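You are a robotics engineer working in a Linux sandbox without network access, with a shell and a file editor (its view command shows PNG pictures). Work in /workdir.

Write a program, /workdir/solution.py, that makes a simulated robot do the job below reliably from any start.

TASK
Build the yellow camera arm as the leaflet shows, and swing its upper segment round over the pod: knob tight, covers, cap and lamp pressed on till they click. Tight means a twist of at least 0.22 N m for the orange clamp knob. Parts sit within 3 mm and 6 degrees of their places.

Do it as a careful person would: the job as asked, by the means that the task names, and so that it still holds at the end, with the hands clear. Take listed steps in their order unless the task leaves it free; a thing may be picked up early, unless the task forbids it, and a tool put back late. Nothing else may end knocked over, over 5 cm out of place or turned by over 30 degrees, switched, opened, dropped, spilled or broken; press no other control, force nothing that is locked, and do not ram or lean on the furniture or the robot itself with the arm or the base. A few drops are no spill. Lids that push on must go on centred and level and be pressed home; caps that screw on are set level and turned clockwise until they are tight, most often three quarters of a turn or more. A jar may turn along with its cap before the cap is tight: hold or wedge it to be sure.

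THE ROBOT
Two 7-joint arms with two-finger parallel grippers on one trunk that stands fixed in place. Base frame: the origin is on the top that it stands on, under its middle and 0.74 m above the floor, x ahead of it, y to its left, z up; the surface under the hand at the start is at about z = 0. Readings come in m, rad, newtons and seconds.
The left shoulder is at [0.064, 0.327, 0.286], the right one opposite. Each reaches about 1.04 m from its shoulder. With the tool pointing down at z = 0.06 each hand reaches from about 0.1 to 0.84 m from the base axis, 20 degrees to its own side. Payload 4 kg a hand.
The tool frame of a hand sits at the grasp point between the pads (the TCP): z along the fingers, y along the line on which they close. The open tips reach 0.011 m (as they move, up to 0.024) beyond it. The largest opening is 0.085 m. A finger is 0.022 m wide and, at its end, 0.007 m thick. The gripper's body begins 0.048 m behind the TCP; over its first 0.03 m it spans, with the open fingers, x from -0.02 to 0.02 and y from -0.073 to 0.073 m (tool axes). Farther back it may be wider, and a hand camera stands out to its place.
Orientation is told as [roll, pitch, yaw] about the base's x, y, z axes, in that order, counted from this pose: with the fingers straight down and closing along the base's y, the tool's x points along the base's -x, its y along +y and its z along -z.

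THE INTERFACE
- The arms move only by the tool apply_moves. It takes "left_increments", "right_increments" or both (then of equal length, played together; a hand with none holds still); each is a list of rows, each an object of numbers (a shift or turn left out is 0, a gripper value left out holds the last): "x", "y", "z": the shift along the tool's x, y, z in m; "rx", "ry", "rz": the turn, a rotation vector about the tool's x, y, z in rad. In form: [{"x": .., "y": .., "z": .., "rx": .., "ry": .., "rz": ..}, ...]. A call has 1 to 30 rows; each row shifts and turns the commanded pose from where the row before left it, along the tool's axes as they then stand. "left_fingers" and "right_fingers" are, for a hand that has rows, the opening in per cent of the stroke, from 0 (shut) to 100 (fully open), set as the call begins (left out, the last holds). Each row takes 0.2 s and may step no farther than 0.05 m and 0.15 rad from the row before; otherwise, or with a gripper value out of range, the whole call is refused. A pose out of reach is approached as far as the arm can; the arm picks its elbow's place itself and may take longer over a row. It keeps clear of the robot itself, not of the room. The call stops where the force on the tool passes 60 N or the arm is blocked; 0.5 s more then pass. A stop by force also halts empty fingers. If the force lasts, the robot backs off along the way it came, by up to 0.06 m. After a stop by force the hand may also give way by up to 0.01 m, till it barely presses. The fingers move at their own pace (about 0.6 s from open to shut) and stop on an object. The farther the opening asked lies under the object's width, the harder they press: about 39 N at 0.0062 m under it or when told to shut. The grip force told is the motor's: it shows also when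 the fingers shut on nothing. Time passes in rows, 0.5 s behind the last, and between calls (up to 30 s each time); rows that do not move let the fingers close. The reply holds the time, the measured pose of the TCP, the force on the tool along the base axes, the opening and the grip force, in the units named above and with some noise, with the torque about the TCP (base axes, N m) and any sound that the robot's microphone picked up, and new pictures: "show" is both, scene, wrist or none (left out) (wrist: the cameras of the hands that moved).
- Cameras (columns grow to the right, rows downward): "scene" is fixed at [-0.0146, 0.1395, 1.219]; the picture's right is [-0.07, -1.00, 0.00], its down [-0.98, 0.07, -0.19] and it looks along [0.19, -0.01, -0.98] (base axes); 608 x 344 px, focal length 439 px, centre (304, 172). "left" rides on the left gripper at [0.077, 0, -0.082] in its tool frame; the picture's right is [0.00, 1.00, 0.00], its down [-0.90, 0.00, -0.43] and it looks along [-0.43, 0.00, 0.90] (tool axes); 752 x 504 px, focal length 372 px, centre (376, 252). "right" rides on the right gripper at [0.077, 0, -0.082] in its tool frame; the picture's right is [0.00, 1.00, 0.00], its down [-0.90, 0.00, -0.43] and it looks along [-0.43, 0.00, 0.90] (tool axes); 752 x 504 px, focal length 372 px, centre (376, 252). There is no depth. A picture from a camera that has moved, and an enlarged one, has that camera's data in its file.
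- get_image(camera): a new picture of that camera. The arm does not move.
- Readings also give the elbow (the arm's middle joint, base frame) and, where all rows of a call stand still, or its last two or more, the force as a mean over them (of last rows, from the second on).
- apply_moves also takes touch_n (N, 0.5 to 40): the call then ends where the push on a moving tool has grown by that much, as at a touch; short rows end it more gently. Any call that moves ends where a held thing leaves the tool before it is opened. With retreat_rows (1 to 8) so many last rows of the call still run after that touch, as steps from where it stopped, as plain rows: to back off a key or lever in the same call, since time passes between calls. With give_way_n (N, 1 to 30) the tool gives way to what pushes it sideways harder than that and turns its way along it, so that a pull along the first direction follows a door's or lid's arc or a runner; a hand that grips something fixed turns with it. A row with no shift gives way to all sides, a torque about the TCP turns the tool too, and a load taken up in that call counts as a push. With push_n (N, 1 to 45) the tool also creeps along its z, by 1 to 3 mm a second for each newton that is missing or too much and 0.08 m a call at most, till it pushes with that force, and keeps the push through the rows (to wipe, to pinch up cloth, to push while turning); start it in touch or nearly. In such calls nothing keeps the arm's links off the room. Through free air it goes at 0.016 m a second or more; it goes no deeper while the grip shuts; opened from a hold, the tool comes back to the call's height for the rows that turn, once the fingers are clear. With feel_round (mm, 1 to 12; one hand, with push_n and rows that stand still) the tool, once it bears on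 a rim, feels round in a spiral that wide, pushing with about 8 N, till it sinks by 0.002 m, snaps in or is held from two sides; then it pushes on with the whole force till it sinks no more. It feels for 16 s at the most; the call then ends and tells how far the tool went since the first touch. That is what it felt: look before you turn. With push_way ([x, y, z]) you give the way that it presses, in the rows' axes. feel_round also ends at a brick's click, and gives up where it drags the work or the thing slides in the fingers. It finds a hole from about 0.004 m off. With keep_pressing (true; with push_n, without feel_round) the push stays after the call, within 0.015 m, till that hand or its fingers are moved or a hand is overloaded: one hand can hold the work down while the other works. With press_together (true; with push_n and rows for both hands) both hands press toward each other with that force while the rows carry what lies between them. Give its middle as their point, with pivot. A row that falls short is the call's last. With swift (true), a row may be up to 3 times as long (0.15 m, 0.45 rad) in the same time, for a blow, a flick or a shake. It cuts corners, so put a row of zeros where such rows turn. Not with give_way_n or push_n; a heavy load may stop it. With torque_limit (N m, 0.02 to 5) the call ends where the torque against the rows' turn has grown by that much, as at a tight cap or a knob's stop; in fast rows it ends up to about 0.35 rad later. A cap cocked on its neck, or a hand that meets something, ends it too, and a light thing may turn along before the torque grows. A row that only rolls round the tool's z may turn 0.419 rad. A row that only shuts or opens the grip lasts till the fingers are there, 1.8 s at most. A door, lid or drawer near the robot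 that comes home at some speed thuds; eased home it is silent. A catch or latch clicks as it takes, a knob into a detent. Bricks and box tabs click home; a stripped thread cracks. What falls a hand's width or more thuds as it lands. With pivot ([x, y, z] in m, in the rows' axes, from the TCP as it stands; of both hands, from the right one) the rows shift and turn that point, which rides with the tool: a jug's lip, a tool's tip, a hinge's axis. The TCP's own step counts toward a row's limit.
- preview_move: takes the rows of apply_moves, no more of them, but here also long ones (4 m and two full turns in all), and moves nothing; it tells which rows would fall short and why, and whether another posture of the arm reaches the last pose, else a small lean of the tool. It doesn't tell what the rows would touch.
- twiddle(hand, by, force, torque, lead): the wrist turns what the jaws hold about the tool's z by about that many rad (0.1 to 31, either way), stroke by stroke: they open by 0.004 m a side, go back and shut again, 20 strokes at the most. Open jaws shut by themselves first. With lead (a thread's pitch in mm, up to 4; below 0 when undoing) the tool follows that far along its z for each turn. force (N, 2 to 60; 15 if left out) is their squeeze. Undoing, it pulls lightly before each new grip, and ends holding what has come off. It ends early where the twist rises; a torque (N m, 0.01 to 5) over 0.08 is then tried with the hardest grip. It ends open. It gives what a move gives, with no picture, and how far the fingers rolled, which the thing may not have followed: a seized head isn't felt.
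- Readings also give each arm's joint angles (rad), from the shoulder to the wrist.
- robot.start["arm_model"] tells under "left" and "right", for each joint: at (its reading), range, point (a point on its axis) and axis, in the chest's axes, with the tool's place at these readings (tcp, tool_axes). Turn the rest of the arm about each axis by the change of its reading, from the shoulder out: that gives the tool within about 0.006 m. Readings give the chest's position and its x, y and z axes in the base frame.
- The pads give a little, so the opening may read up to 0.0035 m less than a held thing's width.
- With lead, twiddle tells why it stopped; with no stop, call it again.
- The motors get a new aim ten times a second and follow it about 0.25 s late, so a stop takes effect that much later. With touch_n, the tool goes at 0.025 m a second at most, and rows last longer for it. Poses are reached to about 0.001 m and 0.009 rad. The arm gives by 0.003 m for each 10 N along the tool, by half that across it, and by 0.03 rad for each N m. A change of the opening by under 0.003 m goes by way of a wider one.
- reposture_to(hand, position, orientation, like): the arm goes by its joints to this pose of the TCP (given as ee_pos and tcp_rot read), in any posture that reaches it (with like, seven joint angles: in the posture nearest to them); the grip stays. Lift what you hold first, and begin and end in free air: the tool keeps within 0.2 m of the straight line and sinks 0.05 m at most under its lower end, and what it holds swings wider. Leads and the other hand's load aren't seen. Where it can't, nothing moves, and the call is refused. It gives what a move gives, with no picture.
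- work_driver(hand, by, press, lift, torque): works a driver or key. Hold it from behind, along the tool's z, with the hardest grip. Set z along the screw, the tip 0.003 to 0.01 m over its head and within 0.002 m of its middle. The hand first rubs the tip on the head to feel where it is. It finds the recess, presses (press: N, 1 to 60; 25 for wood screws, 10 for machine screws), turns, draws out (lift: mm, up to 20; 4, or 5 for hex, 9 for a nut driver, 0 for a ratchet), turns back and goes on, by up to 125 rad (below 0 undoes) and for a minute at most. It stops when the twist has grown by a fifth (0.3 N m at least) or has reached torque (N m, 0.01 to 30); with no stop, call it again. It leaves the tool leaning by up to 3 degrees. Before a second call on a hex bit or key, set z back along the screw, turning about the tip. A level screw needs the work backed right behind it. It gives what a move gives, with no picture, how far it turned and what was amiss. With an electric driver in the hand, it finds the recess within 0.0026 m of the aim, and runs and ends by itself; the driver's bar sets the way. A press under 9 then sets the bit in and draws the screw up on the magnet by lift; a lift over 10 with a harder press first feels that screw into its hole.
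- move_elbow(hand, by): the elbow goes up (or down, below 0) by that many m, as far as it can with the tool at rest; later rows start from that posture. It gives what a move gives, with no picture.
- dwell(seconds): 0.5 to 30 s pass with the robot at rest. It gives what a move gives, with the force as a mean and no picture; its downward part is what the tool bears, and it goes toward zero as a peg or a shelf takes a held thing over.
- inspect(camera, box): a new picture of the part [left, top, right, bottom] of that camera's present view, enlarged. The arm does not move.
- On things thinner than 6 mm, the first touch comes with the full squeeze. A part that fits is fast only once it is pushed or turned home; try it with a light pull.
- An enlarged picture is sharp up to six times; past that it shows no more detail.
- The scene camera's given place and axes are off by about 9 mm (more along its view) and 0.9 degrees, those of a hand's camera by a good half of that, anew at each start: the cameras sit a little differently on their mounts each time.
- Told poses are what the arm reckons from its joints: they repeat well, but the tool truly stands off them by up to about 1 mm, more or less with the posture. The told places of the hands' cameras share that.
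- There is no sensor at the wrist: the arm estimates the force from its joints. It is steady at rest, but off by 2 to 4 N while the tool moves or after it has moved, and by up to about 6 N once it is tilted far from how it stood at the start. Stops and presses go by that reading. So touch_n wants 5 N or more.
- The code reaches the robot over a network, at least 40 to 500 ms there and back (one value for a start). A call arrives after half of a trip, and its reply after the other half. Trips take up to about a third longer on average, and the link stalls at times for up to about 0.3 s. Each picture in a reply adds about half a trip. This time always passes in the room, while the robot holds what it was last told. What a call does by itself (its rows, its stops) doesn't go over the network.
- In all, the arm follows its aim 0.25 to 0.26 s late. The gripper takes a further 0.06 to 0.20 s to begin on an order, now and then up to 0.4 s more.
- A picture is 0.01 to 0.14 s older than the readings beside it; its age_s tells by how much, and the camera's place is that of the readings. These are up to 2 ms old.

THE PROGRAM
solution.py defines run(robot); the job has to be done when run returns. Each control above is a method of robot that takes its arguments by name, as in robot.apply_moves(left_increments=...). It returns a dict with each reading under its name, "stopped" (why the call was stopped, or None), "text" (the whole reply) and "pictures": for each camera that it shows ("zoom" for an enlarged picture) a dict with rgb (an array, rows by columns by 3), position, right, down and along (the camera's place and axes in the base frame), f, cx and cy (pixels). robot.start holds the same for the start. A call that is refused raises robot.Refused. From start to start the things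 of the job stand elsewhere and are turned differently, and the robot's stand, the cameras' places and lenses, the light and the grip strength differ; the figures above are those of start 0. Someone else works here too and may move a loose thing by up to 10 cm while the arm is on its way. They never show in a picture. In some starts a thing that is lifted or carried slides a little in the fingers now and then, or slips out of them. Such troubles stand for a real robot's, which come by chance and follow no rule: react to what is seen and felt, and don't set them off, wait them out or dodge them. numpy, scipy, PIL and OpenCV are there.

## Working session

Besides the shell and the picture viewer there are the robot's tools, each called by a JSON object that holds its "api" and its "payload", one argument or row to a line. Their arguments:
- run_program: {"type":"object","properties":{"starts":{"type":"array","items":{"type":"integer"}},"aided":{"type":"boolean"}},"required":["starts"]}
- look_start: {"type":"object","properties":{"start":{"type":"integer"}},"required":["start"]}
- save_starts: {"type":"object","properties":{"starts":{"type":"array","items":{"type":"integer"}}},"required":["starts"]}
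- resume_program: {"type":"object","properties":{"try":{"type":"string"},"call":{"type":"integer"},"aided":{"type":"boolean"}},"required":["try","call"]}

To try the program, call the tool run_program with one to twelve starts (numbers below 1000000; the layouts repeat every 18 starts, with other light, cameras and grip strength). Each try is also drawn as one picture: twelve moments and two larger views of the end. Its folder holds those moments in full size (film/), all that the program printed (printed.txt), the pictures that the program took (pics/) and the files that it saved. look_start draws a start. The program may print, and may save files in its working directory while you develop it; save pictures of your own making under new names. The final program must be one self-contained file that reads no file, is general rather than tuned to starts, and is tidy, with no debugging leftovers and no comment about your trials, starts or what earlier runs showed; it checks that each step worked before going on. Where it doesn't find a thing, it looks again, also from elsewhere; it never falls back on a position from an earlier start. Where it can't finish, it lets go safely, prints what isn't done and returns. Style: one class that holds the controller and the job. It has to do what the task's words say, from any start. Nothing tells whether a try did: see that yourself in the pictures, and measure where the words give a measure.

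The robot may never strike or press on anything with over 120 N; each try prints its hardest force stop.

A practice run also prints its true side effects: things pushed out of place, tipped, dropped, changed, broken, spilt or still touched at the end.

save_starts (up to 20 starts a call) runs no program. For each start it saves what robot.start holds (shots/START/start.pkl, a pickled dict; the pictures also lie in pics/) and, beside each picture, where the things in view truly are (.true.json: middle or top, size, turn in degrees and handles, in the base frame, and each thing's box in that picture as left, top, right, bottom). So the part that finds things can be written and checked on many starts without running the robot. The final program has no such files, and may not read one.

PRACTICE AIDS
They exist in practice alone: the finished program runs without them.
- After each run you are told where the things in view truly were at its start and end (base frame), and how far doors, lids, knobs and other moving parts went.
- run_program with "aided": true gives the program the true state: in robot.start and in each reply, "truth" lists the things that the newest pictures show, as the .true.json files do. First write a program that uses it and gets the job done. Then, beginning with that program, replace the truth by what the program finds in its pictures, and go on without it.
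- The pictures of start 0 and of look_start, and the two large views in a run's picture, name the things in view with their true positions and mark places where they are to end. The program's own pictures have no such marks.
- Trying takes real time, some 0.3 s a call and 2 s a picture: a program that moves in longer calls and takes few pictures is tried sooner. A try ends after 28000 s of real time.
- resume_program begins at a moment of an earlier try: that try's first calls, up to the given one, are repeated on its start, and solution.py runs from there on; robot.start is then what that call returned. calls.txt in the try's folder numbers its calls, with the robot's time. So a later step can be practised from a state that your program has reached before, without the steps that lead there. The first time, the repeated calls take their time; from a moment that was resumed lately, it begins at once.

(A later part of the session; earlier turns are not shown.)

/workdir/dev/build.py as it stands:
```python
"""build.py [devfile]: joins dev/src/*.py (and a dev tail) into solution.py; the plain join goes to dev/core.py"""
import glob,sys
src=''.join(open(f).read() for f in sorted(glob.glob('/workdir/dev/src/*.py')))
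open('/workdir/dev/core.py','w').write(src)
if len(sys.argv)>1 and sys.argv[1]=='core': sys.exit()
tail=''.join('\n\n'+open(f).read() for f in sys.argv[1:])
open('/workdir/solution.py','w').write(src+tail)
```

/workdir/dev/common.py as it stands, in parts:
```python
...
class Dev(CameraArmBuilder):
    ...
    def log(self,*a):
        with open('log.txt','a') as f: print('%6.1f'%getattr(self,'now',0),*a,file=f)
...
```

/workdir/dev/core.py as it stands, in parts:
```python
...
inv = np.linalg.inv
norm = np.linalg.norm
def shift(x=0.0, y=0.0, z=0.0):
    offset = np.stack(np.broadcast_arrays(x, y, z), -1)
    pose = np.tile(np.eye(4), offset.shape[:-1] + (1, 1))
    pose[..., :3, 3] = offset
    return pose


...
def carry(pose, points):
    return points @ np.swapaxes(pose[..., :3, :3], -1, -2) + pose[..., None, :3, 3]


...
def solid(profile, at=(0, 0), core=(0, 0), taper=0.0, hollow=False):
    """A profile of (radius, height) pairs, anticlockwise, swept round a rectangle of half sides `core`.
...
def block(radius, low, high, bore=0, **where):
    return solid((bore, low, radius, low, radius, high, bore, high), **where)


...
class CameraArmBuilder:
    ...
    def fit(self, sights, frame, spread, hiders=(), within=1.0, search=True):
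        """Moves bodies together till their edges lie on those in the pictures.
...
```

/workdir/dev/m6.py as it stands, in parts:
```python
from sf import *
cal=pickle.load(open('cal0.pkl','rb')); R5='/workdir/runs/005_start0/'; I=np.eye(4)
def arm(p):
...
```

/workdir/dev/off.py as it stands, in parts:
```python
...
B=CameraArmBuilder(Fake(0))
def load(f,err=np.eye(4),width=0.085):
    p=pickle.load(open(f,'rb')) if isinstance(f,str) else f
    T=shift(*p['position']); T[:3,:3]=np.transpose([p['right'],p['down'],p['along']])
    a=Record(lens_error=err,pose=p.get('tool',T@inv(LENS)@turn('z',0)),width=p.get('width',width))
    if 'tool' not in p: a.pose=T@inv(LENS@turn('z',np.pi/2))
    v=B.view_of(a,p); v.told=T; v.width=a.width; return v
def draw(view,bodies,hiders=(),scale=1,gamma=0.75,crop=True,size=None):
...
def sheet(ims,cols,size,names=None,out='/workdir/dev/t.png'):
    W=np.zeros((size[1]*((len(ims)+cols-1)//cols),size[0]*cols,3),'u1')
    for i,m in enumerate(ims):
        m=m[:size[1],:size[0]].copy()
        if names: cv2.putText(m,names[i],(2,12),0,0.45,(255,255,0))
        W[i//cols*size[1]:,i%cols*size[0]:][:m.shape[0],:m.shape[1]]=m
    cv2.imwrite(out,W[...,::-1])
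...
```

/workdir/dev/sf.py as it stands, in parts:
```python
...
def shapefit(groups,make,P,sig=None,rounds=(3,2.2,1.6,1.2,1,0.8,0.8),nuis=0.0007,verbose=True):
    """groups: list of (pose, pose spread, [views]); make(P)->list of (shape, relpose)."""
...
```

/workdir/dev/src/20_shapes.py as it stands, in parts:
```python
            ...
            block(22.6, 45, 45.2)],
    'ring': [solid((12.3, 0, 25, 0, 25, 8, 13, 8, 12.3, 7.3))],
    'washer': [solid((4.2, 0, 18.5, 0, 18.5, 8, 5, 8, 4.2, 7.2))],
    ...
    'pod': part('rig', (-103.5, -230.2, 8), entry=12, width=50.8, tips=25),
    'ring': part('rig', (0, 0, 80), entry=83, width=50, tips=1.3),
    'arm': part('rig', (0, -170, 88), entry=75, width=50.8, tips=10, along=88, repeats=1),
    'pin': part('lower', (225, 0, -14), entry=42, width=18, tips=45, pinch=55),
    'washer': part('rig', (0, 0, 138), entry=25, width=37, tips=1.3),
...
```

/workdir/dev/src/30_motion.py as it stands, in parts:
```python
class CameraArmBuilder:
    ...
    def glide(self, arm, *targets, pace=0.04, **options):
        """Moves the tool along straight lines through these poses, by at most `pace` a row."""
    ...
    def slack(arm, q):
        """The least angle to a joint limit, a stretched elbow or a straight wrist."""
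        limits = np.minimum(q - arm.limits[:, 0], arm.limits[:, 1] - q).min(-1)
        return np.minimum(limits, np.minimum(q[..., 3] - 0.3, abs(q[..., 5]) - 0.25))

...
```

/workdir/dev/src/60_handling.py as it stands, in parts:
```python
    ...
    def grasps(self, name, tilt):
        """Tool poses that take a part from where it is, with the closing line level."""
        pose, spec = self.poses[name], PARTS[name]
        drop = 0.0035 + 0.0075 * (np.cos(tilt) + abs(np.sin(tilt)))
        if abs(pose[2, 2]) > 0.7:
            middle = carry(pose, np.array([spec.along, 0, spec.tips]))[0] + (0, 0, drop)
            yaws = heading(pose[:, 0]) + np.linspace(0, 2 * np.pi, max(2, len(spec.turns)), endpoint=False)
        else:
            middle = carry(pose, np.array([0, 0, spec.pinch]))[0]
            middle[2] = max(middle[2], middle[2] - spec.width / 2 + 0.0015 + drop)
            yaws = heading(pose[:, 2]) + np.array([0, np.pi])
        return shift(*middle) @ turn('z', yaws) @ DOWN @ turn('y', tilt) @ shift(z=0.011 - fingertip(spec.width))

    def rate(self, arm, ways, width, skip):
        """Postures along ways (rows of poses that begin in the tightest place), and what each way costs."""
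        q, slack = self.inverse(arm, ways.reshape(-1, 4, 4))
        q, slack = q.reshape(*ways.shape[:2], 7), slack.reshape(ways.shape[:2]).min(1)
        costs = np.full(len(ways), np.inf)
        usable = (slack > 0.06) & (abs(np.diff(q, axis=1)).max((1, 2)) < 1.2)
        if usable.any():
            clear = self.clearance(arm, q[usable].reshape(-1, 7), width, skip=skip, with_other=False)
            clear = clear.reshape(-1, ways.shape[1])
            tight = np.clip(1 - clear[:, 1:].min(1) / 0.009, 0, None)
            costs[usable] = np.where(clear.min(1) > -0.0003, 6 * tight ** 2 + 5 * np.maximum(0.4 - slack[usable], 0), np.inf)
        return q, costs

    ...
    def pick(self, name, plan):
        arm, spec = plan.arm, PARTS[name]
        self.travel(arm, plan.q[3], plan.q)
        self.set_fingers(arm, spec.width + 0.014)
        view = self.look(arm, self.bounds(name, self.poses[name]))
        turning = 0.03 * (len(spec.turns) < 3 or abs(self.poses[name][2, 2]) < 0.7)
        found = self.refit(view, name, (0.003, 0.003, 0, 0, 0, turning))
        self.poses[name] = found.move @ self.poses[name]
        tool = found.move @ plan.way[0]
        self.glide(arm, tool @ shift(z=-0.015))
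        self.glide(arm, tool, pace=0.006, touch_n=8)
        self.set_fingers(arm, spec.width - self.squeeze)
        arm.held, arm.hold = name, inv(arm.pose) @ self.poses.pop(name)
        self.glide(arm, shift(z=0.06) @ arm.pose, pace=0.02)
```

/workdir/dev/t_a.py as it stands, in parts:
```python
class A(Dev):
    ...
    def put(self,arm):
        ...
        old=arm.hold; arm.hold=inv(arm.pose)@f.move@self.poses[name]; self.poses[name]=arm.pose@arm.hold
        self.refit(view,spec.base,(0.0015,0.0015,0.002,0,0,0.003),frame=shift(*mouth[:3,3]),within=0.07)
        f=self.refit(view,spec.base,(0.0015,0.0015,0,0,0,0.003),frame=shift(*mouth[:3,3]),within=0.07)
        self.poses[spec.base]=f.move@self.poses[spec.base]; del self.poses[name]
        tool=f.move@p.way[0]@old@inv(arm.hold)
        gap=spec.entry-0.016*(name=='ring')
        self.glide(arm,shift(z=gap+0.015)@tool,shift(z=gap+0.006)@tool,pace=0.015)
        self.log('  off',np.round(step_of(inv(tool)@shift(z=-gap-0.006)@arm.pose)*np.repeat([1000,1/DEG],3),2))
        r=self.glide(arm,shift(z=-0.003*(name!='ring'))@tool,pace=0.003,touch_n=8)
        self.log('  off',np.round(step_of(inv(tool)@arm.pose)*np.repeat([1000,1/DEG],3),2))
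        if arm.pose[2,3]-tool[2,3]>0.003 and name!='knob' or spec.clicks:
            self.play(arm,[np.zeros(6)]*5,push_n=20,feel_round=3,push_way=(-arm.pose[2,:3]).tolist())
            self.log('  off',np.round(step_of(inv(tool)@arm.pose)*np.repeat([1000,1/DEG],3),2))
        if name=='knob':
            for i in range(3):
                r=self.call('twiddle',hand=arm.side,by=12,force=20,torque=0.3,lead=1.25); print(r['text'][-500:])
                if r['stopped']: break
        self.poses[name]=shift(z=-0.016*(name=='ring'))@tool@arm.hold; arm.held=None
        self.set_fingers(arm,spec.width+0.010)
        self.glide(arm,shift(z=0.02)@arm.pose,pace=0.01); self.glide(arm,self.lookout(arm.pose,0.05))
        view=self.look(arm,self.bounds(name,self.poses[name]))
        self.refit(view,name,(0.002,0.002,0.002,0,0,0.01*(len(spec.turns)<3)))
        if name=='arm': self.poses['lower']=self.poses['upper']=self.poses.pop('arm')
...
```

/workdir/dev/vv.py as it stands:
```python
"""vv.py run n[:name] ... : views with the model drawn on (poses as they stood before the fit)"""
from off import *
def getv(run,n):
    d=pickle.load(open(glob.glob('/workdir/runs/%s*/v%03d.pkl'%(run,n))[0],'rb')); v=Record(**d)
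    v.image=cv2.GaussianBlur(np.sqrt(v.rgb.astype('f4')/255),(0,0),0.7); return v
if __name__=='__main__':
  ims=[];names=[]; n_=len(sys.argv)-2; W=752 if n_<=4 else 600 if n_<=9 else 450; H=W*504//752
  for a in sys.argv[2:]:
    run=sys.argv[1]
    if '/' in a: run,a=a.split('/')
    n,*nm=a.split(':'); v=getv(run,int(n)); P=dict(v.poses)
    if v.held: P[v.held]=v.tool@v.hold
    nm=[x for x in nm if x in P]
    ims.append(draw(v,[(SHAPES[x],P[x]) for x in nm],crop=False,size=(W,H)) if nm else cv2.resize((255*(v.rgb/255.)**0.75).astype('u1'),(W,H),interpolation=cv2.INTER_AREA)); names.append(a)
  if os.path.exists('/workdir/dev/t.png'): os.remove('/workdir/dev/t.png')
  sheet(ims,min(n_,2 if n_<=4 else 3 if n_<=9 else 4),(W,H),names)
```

View /workdir/dev/t.png

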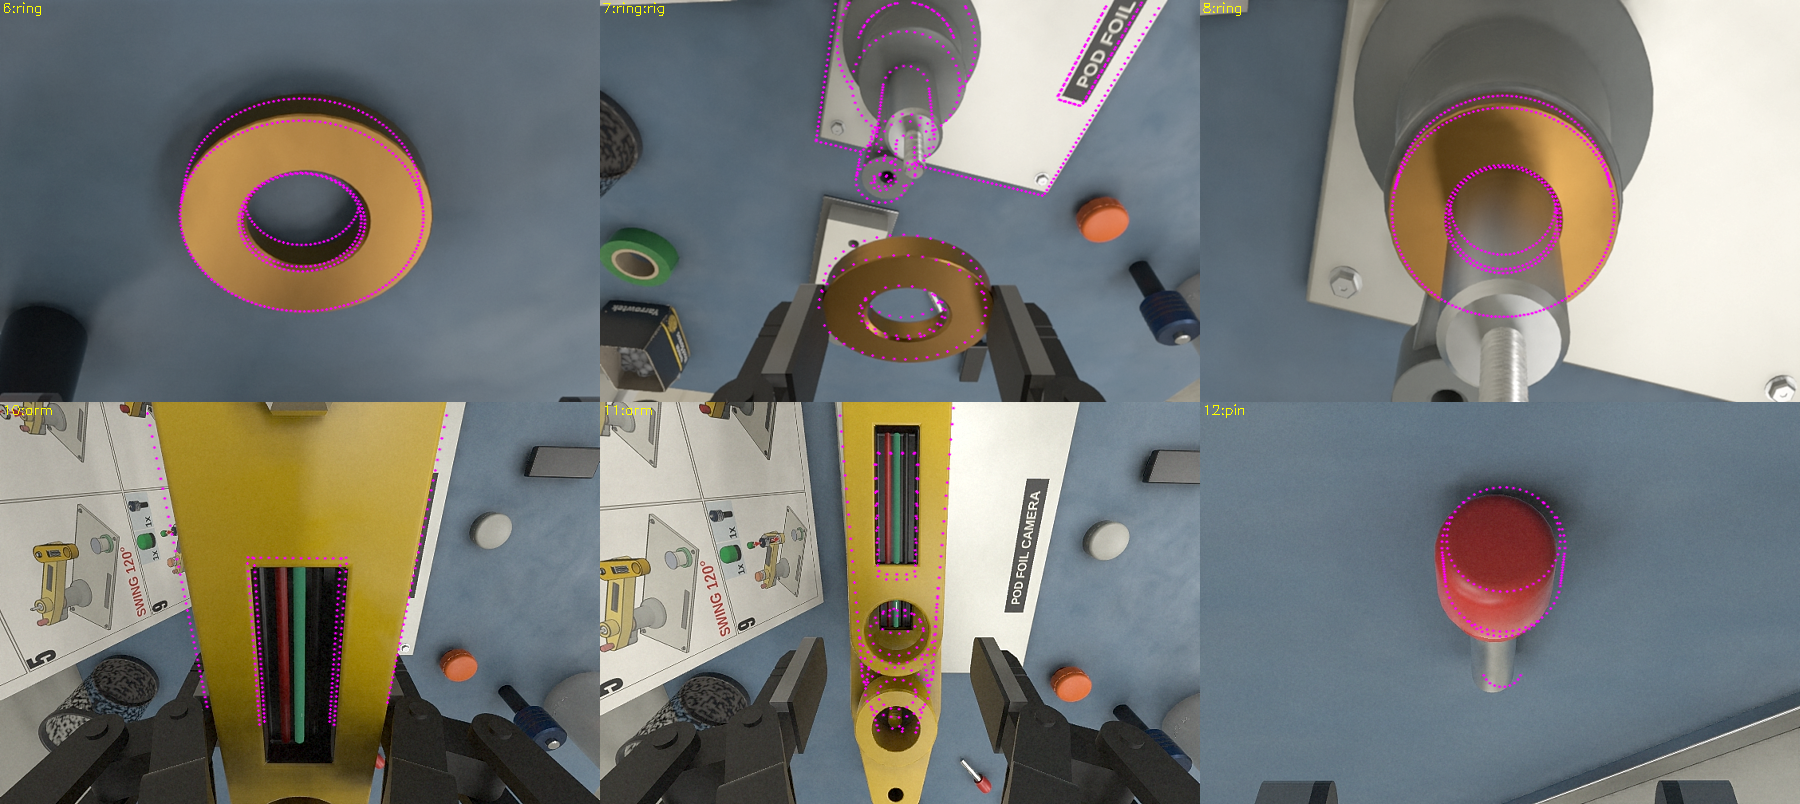

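```bash
cd /workdir/dev && python3 - <<'E'
p='src/20_shapes.py'; s=open(p).read()
s=s.replace("(12.3, 0, 25, 0, 25, 8, 13, 8, 12.3, 7.3)","(12.6, 0, 25.8, 0, 25.8, 8, 12.6, 8)").replace("entry=83, width=50,","entry=83, width=51.6,").replace("pinch=55","pinch=58").replace("tips=10, along=88","tips=6, along=110")
open(p,'w').write(s)
p='src/60_handling.py'; s=open(p).read()
s=s.replace("5 * np.maximum(0.4 - slack[usable], 0)","8 * np.maximum(0.22 - slack[usable], 0)")
s=s.replace("max(2, len(spec.turns))","len(spec.turns)")
s=s.replace('''        self.glide(arm, shift(z=0.06) @ arm.pose, pace=0.02)''','''        arm.hold[1, 3] -= carry(arm.hold, np.array([spec.along, 0, spec.pinch]))[0, 1]
        self.glide(arm, shift(z=0.06) @ arm.pose, pace=0.02)''')
open(p,'w').write(s)
p='t_a.py'; s=open(p).read()
s=s.replace("pace=0.003,touch_n=8)","pace=0.003,touch_n=12 if name=='arm' else 8)")
s=s.replace("self.glide(arm,shift(z=0.02)@arm.pose,pace=0.01);","self.glide(arm,shift(z=0.02)@arm.pose,pace=0.01);")
open(p,'w').write(s)
E
python3 build.py common.py t_a.py; cat > lg.sh <<'E'
#!/bin/bash
# lg.sh run [from] [to] : compact log
f=$(ls -d /workdir/runs/$1*|head -1)/log.txt
awk -v a="${2:-0}" -v b="${3:-99999}" '$1+0>=a && $1+0<=b' $f | grep -v ' dwell ' | sed -e 's/increment=/n/; s/q3 [-0-9.]*//; s/, /,/g; s/  */ /g; s/stopped in row/row/; s/ (left hand)//; s/ (right hand)//; s/the force on the tool changed by as much as was asked.*/touch/; s/push_way=[^ ]*//' | cut -c1-${W:-210}
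E
chmod +x lg.sh
```

```text
(no output)
```

{"api": "run_program", "payload": {
  "starts": [0],
  "aided": true
}}

```text
start 0: the program ran to its end; ended at 638 s after 274 calls; force stops 0; side effects: none; picture: runs/012_start0/film.png
truly, at the start (base frame, m): bronze thrust ring middle [0.153, 0.243, 0.004], turned 167.0 degrees; yellow jointed arm middle [0.322, -0.25, 0.025], turned -63.0 degrees; red locating pin middle [0.341, 0.431, 0.007], turned -141.0 degrees; test pod middle [0.412, -0.449, 0.022], turned -97.0 degrees; thick washer middle [0.437, 0.51, 0.004], turned -132.0 degrees; nylon sleeve middle [0.086, -0.172, 0.015], turned 97.0 degrees; round camera middle [0.166, 0.317, 0.044], turned 138.0 degrees; orange clamp knob middle [0.251, 0.262, 0.014], turned 94.0 degrees; long cable cover middle [0.267, 0.521, 0.007], turned -76.0 degrees; short cable cover middle [0.205, 0.036, 0.007], turned -1.0 degrees; grey elbow cap middle [0.253, 0.099, 0.008], turned -119.0 degrees; green signal lamp middle [0.191, -0.121, 0.013], turned 177.0 degrees; parts holder middle [0.455, 0.38, 0.013], turned -90.0 degrees; pen pot middle [0.675, 0.3, 0.049], turned -90.0 degrees; leaflet middle [0.624, -0.045, 0.133], turned -90.0 degrees; insulating tape middle [0.65, 0.43, 0.01], turned -90.0 degrees
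truly, at the end (base frame, m): yellow jointed arm middle [0.452, 0.108, 0.113], turned -88.0 degrees; red locating pin middle [0.448, 0.225, 0.107], turned 34.0 degrees; test pod middle [0.347, -0.058, 0.03], turned -15.0 degrees; thick washer middle [0.449, 0.17, 0.142], turned -178.0 degrees; nylon sleeve middle [0.355, -0.063, 0.138], turned 122.0 degrees; round camera middle [0.355, -0.063, 0.151], turned 137.0 degrees; orange clamp knob middle [0.45, 0.17, 0.16], turned 156.0 degrees; long cable cover middle [0.452, 0.084, 0.117], turned -89.0 degrees; short cable cover middle [0.404, -0.032, 0.147], turned 31.0 degrees; grey elbow cap middle [0.455, 0.0, 0.154], turned -117.0 degrees; green signal lamp middle [0.354, -0.063, 0.204], turned -170.0 degrees; camera arm upper segment middle [0.417, -0.023, 0.135], turned to 120.4 degrees (shut 0.0, open 120.0); leaflet middle [0.624, -0.045, 0.133], turned -90.0 degrees
truly, parts that move: camera arm upper segment turns from 0 (shut) to 120 (open) degrees: 0 at the start, 0 to 124.9 on the way, 120.4 at the end
.014, 0.3211, 0.7039]
right_ee_pos: [0.4493, 0.1714, 0.1838]
right_tcp_rot: [0.031, 0.053, 2.396]
right_ft_force: [2.1, 1.1, -0.1]
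right_mean force: [2.43, 1.25, -0.08]
right_ft_torque: [-0.19, 0.46, -0.01]
right_width: 0.0556
right_gripper_force: 0.1
right_joint angles: [1.031, 0.925, 0.283, 0.808, -0.175, 1.464, -1.58]
right_elbow: [0.2378, -0.0441, 0.5381]
chest position: [-0.0001, 0.0002, 0.286]
chest axes: [[1.0, 0.0, 0.0], [0.0, 1.0, 0.0], [0.0, 0.0, 1.0]]
fingers rolled: 12.008
strokes: 5
: [0.014, 0.3211, 0.7039]
right_ee_pos: [0.4505, 0.171, 0.182]
right_tcp_rot: [0.054, 0.028, 2.958]
right_ft_force: [2.2, 1.6, -0.5]
right_mean force: [2.21, 0.94, -0.49]
right_ft_torque: [-0.29, 0.43, -0.1]
right_width: 0.0568
right_gripper_force: 0.1
right_joint angles: [0.967, 0.922, 0.101, 0.808, -0.031, 1.45, -1.082]
right_elbow: [0.2549, -0.057, 0.5398]
chest position: [-0.0001, 0.0002, 0.286]
chest axes: [[1.0, 0.0, 0.0], [0.0, 1.0, 0.0], [0.0, 0.0, 1.0]]
fingers rolled: 12.008
strokes: 5
014, 0.3211, 0.7039]
right_ee_pos: [0.4493, 0.1713, 0.1801]
right_tcp_rot: [0.059, -0.003, -2.768]
right_ft_force: [1.8, 2.5, -1.3]
right_mean force: [2.26, 2.28, -1.37]
right_ft_torque: [-0.33, 0.24, -0.11]
right_width: 0.0568
right_gripper_force: 0.0
right_joint angles: [0.922, 0.922, -0.03, 0.813, 0.073, 1.442, -0.578]
right_elbow: [0.2672, -0.067, 0.5399]
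chest position: [-0.0001, 0.0002, 0.286]
chest axes: [[1.0, 0.0, 0.0], [0.0, 1.0, 0.0], [0.0, 0.0, 1.0]]
fingers rolled: 12.008
strokes: 6
```

```bash
cd /workdir && dev/lg.sh 012 70 | grep -v 'fingers=\| repos ' | cut -c1-200 | awk '{ if ($2=="apply" && $0 !~ /touch_n|push_n|STOP|click/) next; print }'
```

```text
 70.7 apply r n25 touch_n=8 p [450.7,166.5,119.3] w50.0 g38 F [1.8,0.8,-1.7] 
 70.7 off [-0.44 0.12 0.32 -0.1 0.22 -0.37]
 75.3 VIEW 8 zoom 2.6
 75.3 fit [-0.44,-0.13,0.93,0.0,0.0,0.0] sup 0.74 n 260
 75.3 ===== arm
 75.3 PLAN right 14.999999999999998 2.374866290288544
 91.9 VIEW 9 zoom 1.0
 91.9 fit [-0.09,-0.07,0.0,0.0,0.0,0.21] sup 0.72 n 314
 94.5 apply r n3 touch_n=8 p [322.1,-250.1,28.6] w64.8 g0 F [2.1,1.3,-0.6] 
 97.8 PLACE arm cost 0.38
 103.0 VIEW 10 zoom 1.0
 103.0 fit [-0.15,0.12,0.0,0.0,1.16,-0.01] sup 0.59 n 503
 103.0 fit [-0.17,0.07,-0.66,0.01,0.77,0.1] sup 0.62 n 500
 103.0 fit [0.86,1.8,0.41,0.0,0.0,-0.0] sup 0.78 n 38
 103.0 fit [0.87,1.85,0.0,0.0,0.0,0.0] sup 0.79 n 38
 104.9 off [-0.29 0.03 -0.49 -0.01 0.24 0.04]
 111.4 apply r n29 touch_n=12 p [450.1,107.2,116.9] w48.9 g36 F [1.2,2.0,-1.4] 
 111.4 off [-0.39 0.23 -0.1 -0.11 0.76 -0.01]
 116.8 VIEW 11 zoom 1.0
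 116.8 fit [0.02,-0.24,0.46,0.0,0.0,-0.06] sup 0.68 n 294
 116.8 ===== pin
 116.8 PLAN left -40.0 2.8318930790510457
 125.8 VIEW 12 zoom 4.2
 125.8 fit [0.22,-2.73,0.0,0.0,0.0,-0.56] sup 0.65 n 139
 128.4 apply l n3 touch_n=8 p [319.8,455.8,25.5] w32.1 g0 F [-3.0,0.7,-0.4] 
 131.2 PLACE pin cost 1.26
 134.0 REFUSED reposture_to it found no way there; nothing moved
 144.9 VIEW 13 zoom 4.1
 144.9 fit [1.12,0.33,0.0,0.0,-1.71,0.0] sup 0.49 n 97
 144.9 fit [0.27,0.37,1.73,-0.2,-3.51,-0.16] sup 0.56 n 97
 144.9 fit [-0.83,0.89,-0.16,0.0,0.0,0.06] sup 0.55 n 115
 144.9 fit [-0.85,0.89,0.0,0.0,0.0,0.08] sup 0.55 n 117
 146.4 off [ 0.14 0.08 0.21 0.04 -0.45 -0.43]
 150.5 apply l n17 touch_n=8 p [445.4,241.5,140.4] w17.6 g25 F [-1.2,-0.8,5.3] 
 150.5 off [-0.7 0.02 1.21 -0.01 0.35 0.29]
 155.6 VIEW 14 zoom 4.7
 155.6 fit [0.03,-1.47,0.83,0.0,0.0,0.0] sup 0.51 n 108
 155.6 ===== swing
 155.6 swing left [inf 0.]
 155.6 swing right [1.0513313 0. ]
 163.4 VIEW 15 zoom 1.3
 163.4 fit [0.52,-2.03,0.0,0.0,0.0,0.74] sup 0.65 n 429
 168.5 T [0.16,0.27,0.28]
 170.2 T [0.16,-0.02,0.28]
 171.8 apply l n5 p [363.3,48.2,150.8] w43.3 g23 F [0.9,6.3,-0.6] heard: click
 171.8 T [0.36,-0.46,0.5]
 173.5 T [0.35,0.18,0.55]
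 175.2 T [0.47,-0.14,0.59]
 176.9 apply l n5 p [365.6,-52.5,150.4] w43.3 g24 F [0.1,8.0,-0.5] heard: click
 176.9 T [0.31,-0.01,0.55]
 177.8 T [0.11,0.07,0.56]
 178.6 T [0.18,-0.01,0.55]
 179.7 T [0.04,-0.13,0.58]
 183.6 VIEW 16 zoom 1.5
 183.6 fit [-1.48,-1.39,0.0,0.0,0.0,-0.09] sup 0.80 n 321
 183.6 ===== washer
 183.6 PLAN left 0.0 0.4339993272050978
 193.4 VIEW 17 zoom 3.4
 193.4 fit [-1.97,-1.65,0.0,0.0,0.0,0.0] sup 0.30 n 254
 196.2 apply l n3 touch_n=8 p [435.2,509.3,23.6] w50.8 g0 F [-0.4,-0.4,-0.9] 
 199.5 PLACE washer cost 0.15
 204.7 VIEW 18 zoom 1.7
 204.7 fit [1.95,-0.4,0.0,0.0,-1.03,0.0] sup 0.43 n 229
 204.7 fit [4.45,0.06,-5.29,-0.37,-0.42,-0.0] sup 0.71 n 231
 204.7 fit [-0.54,-0.16,1.69,0.0,0.0,-0.0] sup 0.61 n 196
 204.7 fit [-0.79,-0.63,0.0,0.0,0.0,-0.0] sup 0.58 n 168
 206.4 off [ 0.6 0.14 -0.03 -0.17 -0.11 0.01]
 209.8 apply l n12 touch_n=8 p [447.9,168.7,162.8] w36.8 g39 F [0.7,-0.4,0.9] STOP row 12: touch
 209.8 off [-0.18 -0.5 -0.14 -0.11 -0.11 0.01]
 214.2 VIEW 19 zoom 3.1
 214.2 fit [0.85,0.88,5.52,0.0,0.0,0.0] sup 0.49 n 221
 214.2 ===== knob
 214.2 PLAN right 0.0 0.3853298394088535
 223.6 VIEW 20 zoom 2.9
 223.6 fit [-0.84,1.68,0.0,0.0,0.0,0.0] sup 0.43 n 184
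 226.2 apply r n3 touch_n=8 p [250.6,264.0,32.7] w53.6 g0 F [1.6,1.5,-0.5] 
 229.5 PLACE knob cost 0.09
 235.4 VIEW 21 zoom 1.6
 235.4 fit [-1.05,-0.09,0.0,0.0,3.81,0.0] sup 0.60 n 162
 235.4 fit [-1.33,-0.1,0.46,0.06,3.07,0.0] sup 0.60 n 162
 235.4 fit [0.63,1.46,-0.56,0.0,0.0,-0.0] sup 0.65 n 50
 235.4 fit [0.55,1.68,0.0,0.0,0.0,-0.0] sup 0.65 n 48
 237.2 off [ 0.13 -0.31 0.9 -0.16 -0.14 0.11]
 239.7 apply r n9 touch_n=8 p [449.1,172.1,185.8] w37.9 g34 F [-0.4,-2.0,1.2] STOP row 9: touch
 239.7 off [-1.23 -0.37 -7.93 0.3 0.03 0.17]
 292.4 twidd r by=12 force=20 torque=0.3 lead=1.25 p [449.3,171.4,183.8] w55.6 g0 F [2.1,1.1,-0.1] fingers rolled: 12.008 | strokes: 5
 356.2 twidd r by=12 force=20 torque=0.3 lead=1.25 p [450.5,171.0,182.0] w56.8 g0 F [2.2,1.6,-0.5] fingers rolled: 12.008 | strokes: 5
 420.5 twidd r by=12 force=20 torque=0.3 lead=1.25 p [449.3,171.3,180.1] w56.8 g0 F [1.8,2.5,-1.3] fingers rolled: 12.008 | strokes: 6
 424.9 VIEW 22 zoom 2.8
 424.9 fit [2.32,-1.02,4.65,0.0,0.0,0.0] sup 0.55 n 195
 424.9 ===== cap
 424.9 PLAN right 0.0 0.8719777495641265
 429.7 VIEW 23 zoom 3.3
 429.7 fit [-0.18,-0.1,0.0,0.0,0.0,0.0] sup 0.50 n 209
 432.4 apply r n3 touch_n=8 p [252.6,98.7,26.2] w49.6 g0 F [1.4,1.4,-1.1] 
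 435.6 PLACE cap cost 0.59
 440.0 VIEW 24 zoom 1.8
 440.0 fit [-0.68,0.81,0.0,0.0,4.1,0.0] sup 0.56 n 174
 440.0 fit [-1.21,0.69,1.2,-0.06,1.73,-0.01] sup 0.62 n 169
 440.0 fit [-1.46,-1.28,-2.85,0.0,0.0,-0.03] sup 0.70 n 247
 440.0 fit [-1.05,-1.03,0.0,0.0,0.0,0.05] sup 0.37 n 276
 441.7 off [-0.01 0.03 0.33 0.06 -0.48 -0.03]
 443.4 apply r n5 touch_n=8 p [452.1,0.9,173.5] w35.6 g38 F [0.9,0.6,4.1] 
 443.4 off [ 0.88 0.23 -0.23 -0.22 0.09 0.09]
 451.5 apply r n5 push_n=20 feel_roun=3  p [449.8,-0.1,172.2] w35.6 g38 F [1.3,1.2,-0.5] STOP the right tool went since the first touch: [-0.0024,-0.0007,-0.0012] | heard: snap | row 5: it sank and be
 451.5 off [-1.51 -0.09 1.23 0.29 0.78 0.09]
 456.6 VIEW 25 zoom 3.1
 456.6 fit [-0.98,-0.03,-0.34,0.0,0.0,0.0] sup 0.57 n 212
 456.6 ===== short
 456.6 PLAN right 0.0 1.9395130815072896
 461.6 VIEW 26 zoom 3.0
 461.6 fit [1.29,-1.48,0.0,0.0,0.0,-0.17] sup 0.46 n 215
 464.3 apply r n3 touch_n=8 p [206.0,34.7,31.4] w40.5 g0 F [1.9,2.2,-1.7] 
 467.3 PLACE short cost 1.43
 471.4 VIEW 27 zoom 1.6
 471.4 fit [-2.66,0.57,0.0,0.0,2.53,-0.06] sup 0.59 n 187
 471.4 fit [-3.57,0.8,1.69,-0.25,1.2,-1.36] sup 0.77 n 168
 471.4 fit [-2.01,0.52,-2.29,0.0,0.0,-0.31] sup 0.69 n 244
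 471.4 fit [-1.62,0.76,0.0,0.0,0.0,-0.03] sup 0.55 n 244
 473.2 off [-0.21 0.3 0.29 -0.07 0.07 -0.26]
 474.9 apply r n5 touch_n=8 p [399.9,-29.0,173.4] w26.5 g38 F [0.6,-2.0,4.3] 
 474.9 off [ 0.14 0.51 0.27 -0.16 0.18 0.19]
 484.9 apply r n5 push_n=20 feel_roun=3  p [401.1,-30.8,172.0] w26.0 g37 F [1.6,1.5,1.2] STOP the right tool went since the first touch: [0.0014,-0.0017,-0.0013] | heard: snap | row 5: it sank and bea
 484.9 off [0.31 2.66 1.67 0.71 2.37 1.04]
 489.4 VIEW 28 zoom 2.8
 489.4 fit [3.21,-1.09,-4.35,0.0,0.0,-0.84] sup 0.96 n 172
 489.4 ===== long
 489.4 PLAN left -14.999999999999998 2.6538371442297226
 494.3 VIEW 29 zoom 2.5
 494.3 fit [-0.18,-2.01,0.0,0.0,0.0,-0.15] sup 0.60 n 252
 496.9 apply l n3 touch_n=8 p [266.4,522.8,31.3] w40.5 g0 F [0.0,0.0,1.0] 
 500.1 PLACE long cost 1.91
 508.7 VIEW 30 zoom 1.4
 508.7 fit [-0.04,-0.91,0.0,0.0,1.75,0.08] sup 0.73 n 201
 508.7 fit [-0.93,-0.5,2.75,0.13,-0.01,0.23] sup 0.86 n 193
 508.7 fit [0.71,-0.08,-3.48,0.0,0.0,-0.05] sup 0.64 n 278
 508.7 fit [1.23,-2.59,0.0,0.0,0.0,0.31] sup 0.72 n 268
 510.7 off [ 0.72 -0.16 0.5 -0.29 0.09 0.08]
 512.9 apply l n5 touch_n=8 p [451.2,87.5,143.7] w26.0 g38 F [-1.9,-0.6,1.5] STOP row 5: touch
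 512.9 off [-0.69 -0.27 -1.06 0.08 0.15 -0.03]
 519.5 apply l n5 push_n=20 feel_roun=3  p [452.0,86.7,141.9] w26.0 g38 F [-2.0,1.9,1.0] STOP the left tool went since the first touch: [0.0009,-0.0006,-0.0013] | heard: snap | row 5: it sank and bear
 519.5 off [-0.94 0.53 0.9 0.09 0.83 -0.58]
 524.1 VIEW 31 zoom 2.1
 524.1 fit [0.88,-0.95,-3.3,0.0,0.0,0.46] sup 0.98 n 190
 524.1 ===== sleeve
 524.1 PLAN left -14.999999999999998 0.8228363343291701
 532.9 VIEW 32 zoom 3.0
 532.9 fit [-0.35,-0.04,0.0,0.0,0.0,0.0] sup 0.60 n 390
 535.5 apply l n3 touch_n=8 p [87.8,-170.8,48.3] w54.7 g0 F [-0.9,-0.2,-0.1] 
 538.3 PLACE sleeve cost 0.22
 541.9 VIEW 33 zoom 1.5
 541.9 fit [-0.79,-0.2,0.0,0.0,1.05,0.0] sup 0.66 n 312
 541.9 fit [-1.65,-0.29,1.58,-0.19,-0.36,0.06] sup 0.81 n 306
 541.9 fit [3.82,-2.65,-2.83,0.0,0.0,0.13] sup 0.44 n 232
 541.9 fit [1.43,-2.61,0.0,0.0,0.0,0.08] sup 0.31 n 238
 543.8 off [-0.26 -0.12 0.3 -0.07 -0.1 -0.24]
 545.7 apply l n11 touch_n=8 p [350.3,-60.3,193.6] w38.4 g34 F [-1.5,-0.6,-0.1] STOP row 6: touch
 545.7 off [ -5.94 -0.11 -18.46 -0.02 -0.04 -0.24]
 551.9 apply l n5 push_n=20 feel_roun=3  p [355.7,-61.4,171.2] w38.4 g35 F [-1.1,0.8,2.5] STOP the left tool went since the first touch: [0.005,-0.0003,-0.0223] | row 5: it sank and bears again,or is 
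 551.9 off [ 2.09 5.17 2.51 0.25 -0.21 -0.52]
 556.4 VIEW 34 zoom 2.7
 556.4 fit [4.59,-1.57,-4.52,0.0,0.0,0.0] sup 0.81 n 300
 556.4 ===== camera
 556.4 PLAN right -29.999999999999996 1.9485644538846116
 568.0 VIEW 35 zoom 2.1
 568.0 fit [-0.28,-1.43,0.0,0.0,0.0,0.0] sup 0.67 n 380
 570.7 apply r n3 touch_n=8 p [172.2,314.7,79.5] w51.9 g0 F [2.5,0.4,0.2] 
 574.0 PLACE camera cost 0.59
 578.4 VIEW 36 zoom 1.0
 578.4 fit [-0.88,1.13,0.0,0.0,-0.65,0.0] sup 0.77 n 277
 578.4 fit [-1.06,1.2,0.19,0.09,-0.58,-0.07] sup 0.81 n 273
 578.4 fit [3.5,-0.91,-3.1,0.0,0.0,-0.0] sup 0.23 n 134
 578.4 fit [4.01,-0.96,0.0,0.0,0.0,0.0] sup 0.31 n 153
 580.3 off [-0.42 0.54 -0.18 0.08 -0.25 0.04]
 584.8 apply r n19 touch_n=8 p [359.2,-64.6,187.2] w37.7 g37 F [1.5,1.3,-0.3] 
 584.8 off [ 0.6 0.14 2.69 0.14 -0.36 -0.06]
 589.5 VIEW 37 zoom 1.8
 589.5 fit [0.45,-0.58,-2.85,0.0,0.0,0.0] sup 0.81 n 288
 589.5 ===== lamp
 589.5 PLAN left 0.0 0.4237356046461449
 598.0 VIEW 38 zoom 4.0
 598.0 fit [-0.56,0.47,0.0,0.0,0.0,0.0] sup 0.80 n 176
 601.6 apply l n3 touch_n=8 p [190.5,-119.5,28.5] w37.7 g0 F [0.2,0.3,0.3] 
 605.7 PLACE lamp cost 0.11
 611.4 VIEW 39 zoom 1.9
 611.4 fit [-0.28,0.42,0.0,0.0,0.25,0.0] sup 0.87 n 123
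 611.4 fit [-0.85,0.46,0.95,0.2,0.66,-0.0] sup 0.94 n 120
 611.4 fit [-0.31,0.17,-3.76,0.0,0.0,-0.0] sup 0.85 n 355
 611.4 fit [0.24,0.61,0.0,0.0,0.0,0.0] sup 0.57 n 386
 613.1 off [ 0.35 -0.51 -0.3 -0.34 -0.27 -0.1 ]
 614.9 apply l n6 touch_n=8 p [352.5,-63.2,219.8] w23.9 g38 F [-0.5,-0.4,2.5] 
 614.9 off [-0.68 0.06 2.1 0.06 0.02 0.42]
 632.2 apply l n5 push_n=20 feel_roun=3  p [355.1,-63.5,219.1] w23.9 g38 F [-2.6,0.7,8.2] the left tool went since the first touch: [0.0026,0.0,-0.0003]
 632.2 off [ 1.4 1.64 2.8 -0.01 0.08 1.51]
 638.0 VIEW 40 zoom 3.9
 638.0 fit [0.6,-0.27,-2.01,0.0,0.0,0.0] sup 0.91 n 136
```

View /workdir/runs/012_start0/film.png

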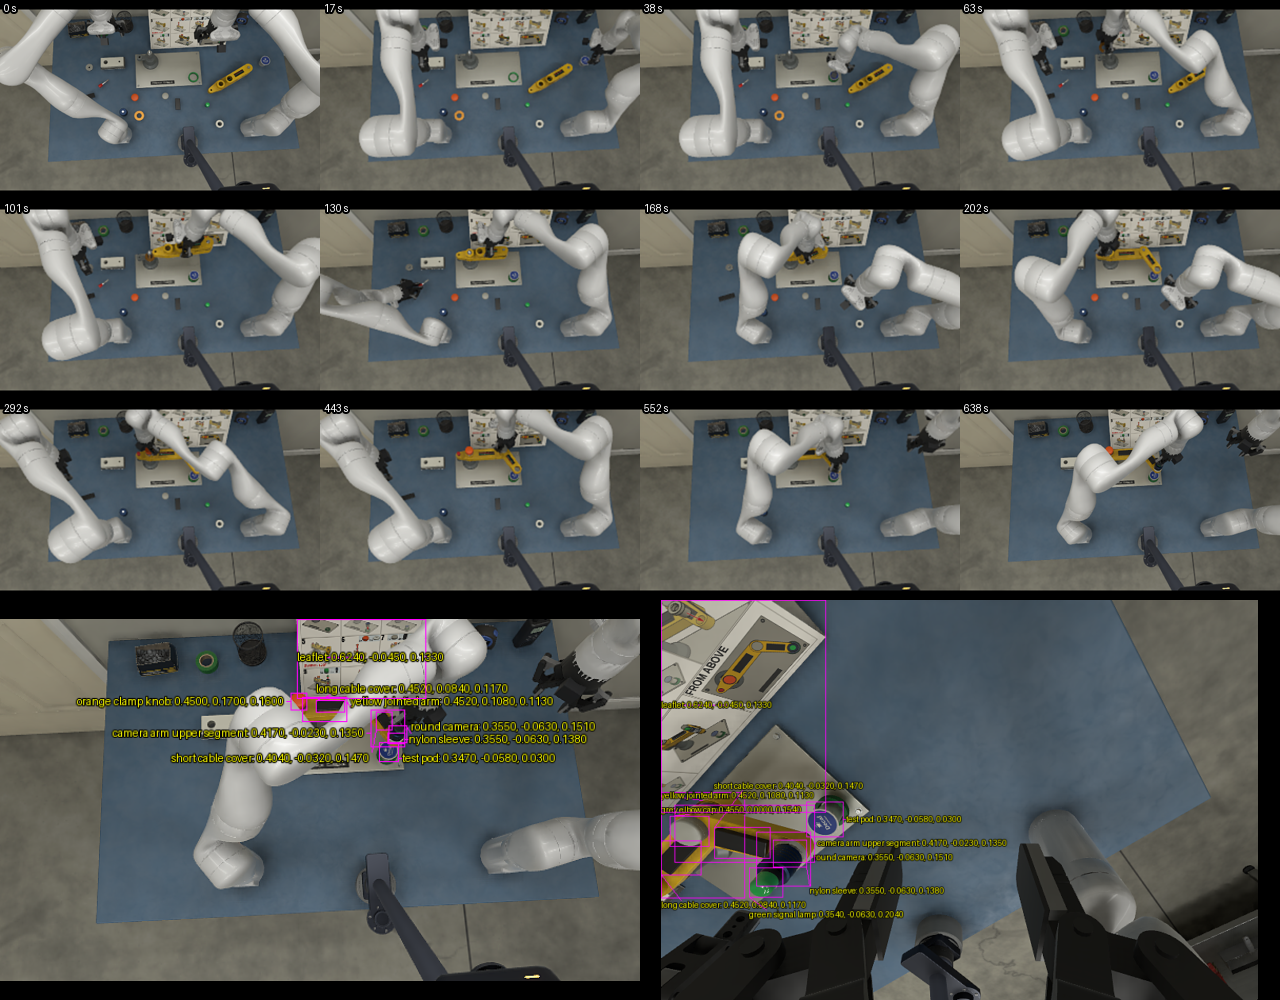

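```bash
cd /workdir/dev && cat > m7.py <<'E'
from sf import *
from vv import getv
cal=pickle.load(open('cal0.pkl','rb')); I=np.eye(4)
def old(f):
    p=pickle.load(open(f,'rb')); best=None
    for h in cal:
        v=load(p,cal[h]); v.gripper=()
        yield v
M={
'ring':(6,lambda g:[solid((g.b,0,g.r,0,g.r,g.h,g.b,g.h))],dict(b=12.6,r=25.8,h=8)),
'washer':(17,lambda g:[solid((g.b,0,g.r,0,g.r,g.h,g.b,g.h))],dict(b=4.6,r=19.3,h=8)),
'knob':(20,lambda g:[solid((0,0,g.b,0,g.b,g.h0,g.r,g.h0,g.r,g.h1,g.r2,g.h1,g.r2,g.h2,g.r2-(g.r2-g.r3)*.3,g.h2+(g.h-g.h2)*.7,g.r3,g.h,0,g.h))],dict(b=12,h0=9.5,r=20,h1=19.5,r2=19.3,h2=23,r3=15.5,h=27)),
'cap':(23,lambda g:[block(g.r,0,g.s),solid((0,g.s,g.r,g.s,g.r,g.h2,g.r-(g.r-g.r3)*.3,g.h2+(g.h-g.h2)*.7,g.r3,g.h,0,g.h))],dict(r=18,s=7.5,h2=11,r3=14,h=15)),
'short':(26,lambda g:[block(0.5,0,g.p,core=(g.pl-.5,g.pw-.5)),block(1.5,g.p,g.h,core=(g.l-1.5,g.w-1.5))],dict(p=5,pl=27.5,pw=9,h=13,l=30.5,w=12.7)),
'long':(29,lambda g:[block(0.5,0,g.p,core=(g.pl-.5,g.pw-.5)),block(1.5,g.p,g.h,core=(g.l-1.5,g.w-1.5))],dict(p=5,pl=39.5,pw=9,h=13,l=42.5,w=12.7)),
'sleeve':(32,lambda g:[solid((g.b,0,g.s,0,g.s,g.f,g.r,g.f,g.r,g.h,g.c,g.h,g.b,g.h-1.5))],dict(b=10.3,s=14.1,f=22,r=20,h=30,c=11.8)),
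'camera':(35,lambda g:[block(g.b,0,g.z0),solid((0,g.z0,g.r-1.5,g.z0,g.r,g.z0+1.5,g.r,g.z1,g.r1,g.z2,0,g.z2)),solid((0,g.z2,g.s,g.z2,g.s,g.h-1,g.s-1,g.h,0,g.h))],dict(b=10,z0=45.5,r=19,z1=80,r1=17,z2=82,s=6,h=88)),
'lamp':(38,lambda g:[block(g.b,0,g.s),solid((0,g.s,g.r,g.s,g.r,g.h2,g.r-(g.r-g.r3)*.13,g.h2+(g.h-g.h2)*.5,g.r-(g.r-g.r3)*.5,g.h2+(g.h-g.h2)*.87,g.r3,g.h,0,g.h))],dict(b=12,r=12,s=7.5,h2=20,r3=6,h=26)),
'pod':(3,lambda g:[solid((0,0,g.r0,0,g.r1,g.z1,g.r2,g.z1+.5,g.r2,g.z2,g.r,g.z2,g.r,g.h,0,g.h)),block(g.l,g.h,g.h+.2)],dict(r0=18.5,r1=21.3,z1=36.5,r2=22.5,z2=43.5,r=25.4,h=45,l=22.6)),
}
out=[]
for n,(k,mk,P) in M.items():
    v=getv('012',k); T=v.poses[n].copy(); T[2,3]=0; sh=mk(Record(**P)); turning=0.02*(n in('short','long'))
    T=B.fit([(v,[(sh,T)])],T,[.002,.002,0,0,0,turning]).move@T
    G=[(T,[.001,.001,0,0,0,turning],[v])]
    for f in ['/workdir/runs/010_start0/side_%s.pkl'%n,'/workdir/runs/005_start0/%s_top.pkl'%n.replace('camera','cam')]:
        c=[(B.fit([(w,[(sh,T)])],T,[.0015,.0015,0,0,0,turning]),w) for w in old(f)]
        r,w=min(c,key=lambda x:norm(x[0].step[:2])+0.02*(0.8-x[0].support)); G[0][2].append(w); print('   %.2f'%r.support,r.step[:2]*1000,end='')
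        w.pose=inv(r.move)@w.pose
    w=getv('012',k+1); H=w.tool@w.hold; r=B.fit([(w,[(sh,H)])],w.tool@shift(z=.012),[.0015,.0005,.001,0,.03,0]); G.append((r.move@H,[.002,.002,.0007,.02,.02,.02],[w]))
    print('\n'+n,end=' ')
    P,poses,S=shapefit(G,lambda p:[(mk(Record(**p)),I)],P,rounds=(5,3,2.2,1.6,1.2,1,.8),nuis=0.0006)
    out+=[draw(v,b,size=(300,250),gamma=0.6) for v,b in (S[0],S[1],S[3])]
sheet(out,6,(300,250))
E
rm -f t.png; python3 m7.py
```

```text
   0.58 [-2.03  0.1 ]   0.62 [2.17 0.07]
ring b=12.72(0.0) r=25.84(0.0) h=7.60(0.0) | sup 0.68
   0.70 [-1.62 -2.29]   0.33 [ 0.79 -0.13]
washer b=4.43(0.0) r=19.81(0.0) h=7.48(0.1) | sup 0.76
   0.47 [-0.98 -0.45]   0.49 [-1.7   1.96]
knob b=12.13(0.2) h0=9.93(0.1) r=19.85(0.0) h1=19.83(0.1) r2=19.43(0.0) h2=22.27(0.4) r3=15.20(0.1) h=26.77(0.2) | sup 0.59
   0.62 [-0.37  0.22]   0.49 [ 2.   -0.96]
cap r=18.02(0.0) s=7.57(0.1) h2=11.60(0.2) r3=15.64(0.1) h=13.96(0.1) | sup 0.54
   0.51 [3.06 1.46]   0.94 [-1.61 -0.51]
short p=4.72(0.3) pl=27.37(0.8) pw=8.23(0.1) h=13.09(0.2) l=30.40(0.1) w=12.77(0.0) | sup 0.80
   0.52 [0.36 1.18]   0.97 [ 0.27 -1.39]
long p=5.18(0.1) pl=39.34(0.2) pw=8.23(0.1) h=12.21(0.1) l=42.52(0.1) w=12.78(0.0) | sup 0.84
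   0.39 [ 1.18 -1.67]Traceback (most recent call last):
  File "/workdir/dev/m7.py", line 27, in <module>
    c=[(B.fit([(w,[(sh,T)])],T,[.0015,.0015,0,0,0,turning]),w) for w in old(f)]
                                                                        ~~~^^^
  File "/workdir/dev/m7.py", line 5, in old
    p=pickle.load(open(f,'rb')); best=None
                  ~~~~^^^^^^^^
FileNotFoundError: [Errno 2] No such file or directory: '/workdir/runs/005_start0/sleeve_top.pkl'
```

View /workdir/dev/t.png

```text
The path /workdir/dev/t.png does not exist. Please provide a valid path.
```

```bash
cd /workdir/dev && sed -i "s|        c=\[(B.fit|        if not os.path.exists(f): G[0][2].append(v); continue\n        c=[(B.fit|" m7.py && rm -f t.png; python3 m7.py | tail -8
```

```text
   0.39 [ 1.18 -1.67]
sleeve b=10.26(0.0) s=13.86(0.1) f=21.88(0.1) r=20.08(0.0) h=29.42(0.1) c=11.82(0.0) | sup 0.83
   0.59 [ 0.4  -1.07]   0.68 [1.45 1.03]
camera b=9.93(0.0) z0=45.85(0.1) r=19.09(0.0) z1=79.56(0.2) r1=17.14(0.0) z2=81.53(0.2) s=6.07(0.0) h=87.55(0.2) | sup 0.82
   0.86 [-0.36 -0.7 ]   0.72 [0.81 1.92]
lamp b=11.94(0.0) r=11.93(0.0) s=7.50(0.1) h2=19.81(0.4) r3=6.64(0.5) h=25.81(0.2) | sup 0.89
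   0.49 [3.72 2.07]   0.87 [ 1.13 -2.32]
pod r0=18.37(0.1) r1=20.78(0.6) z1=36.48(0.2) r2=23.23(0.1) z2=42.93(0.2) r=25.36(0.1) h=44.37(0.2) l=22.66(0.0) | sup 0.83
```

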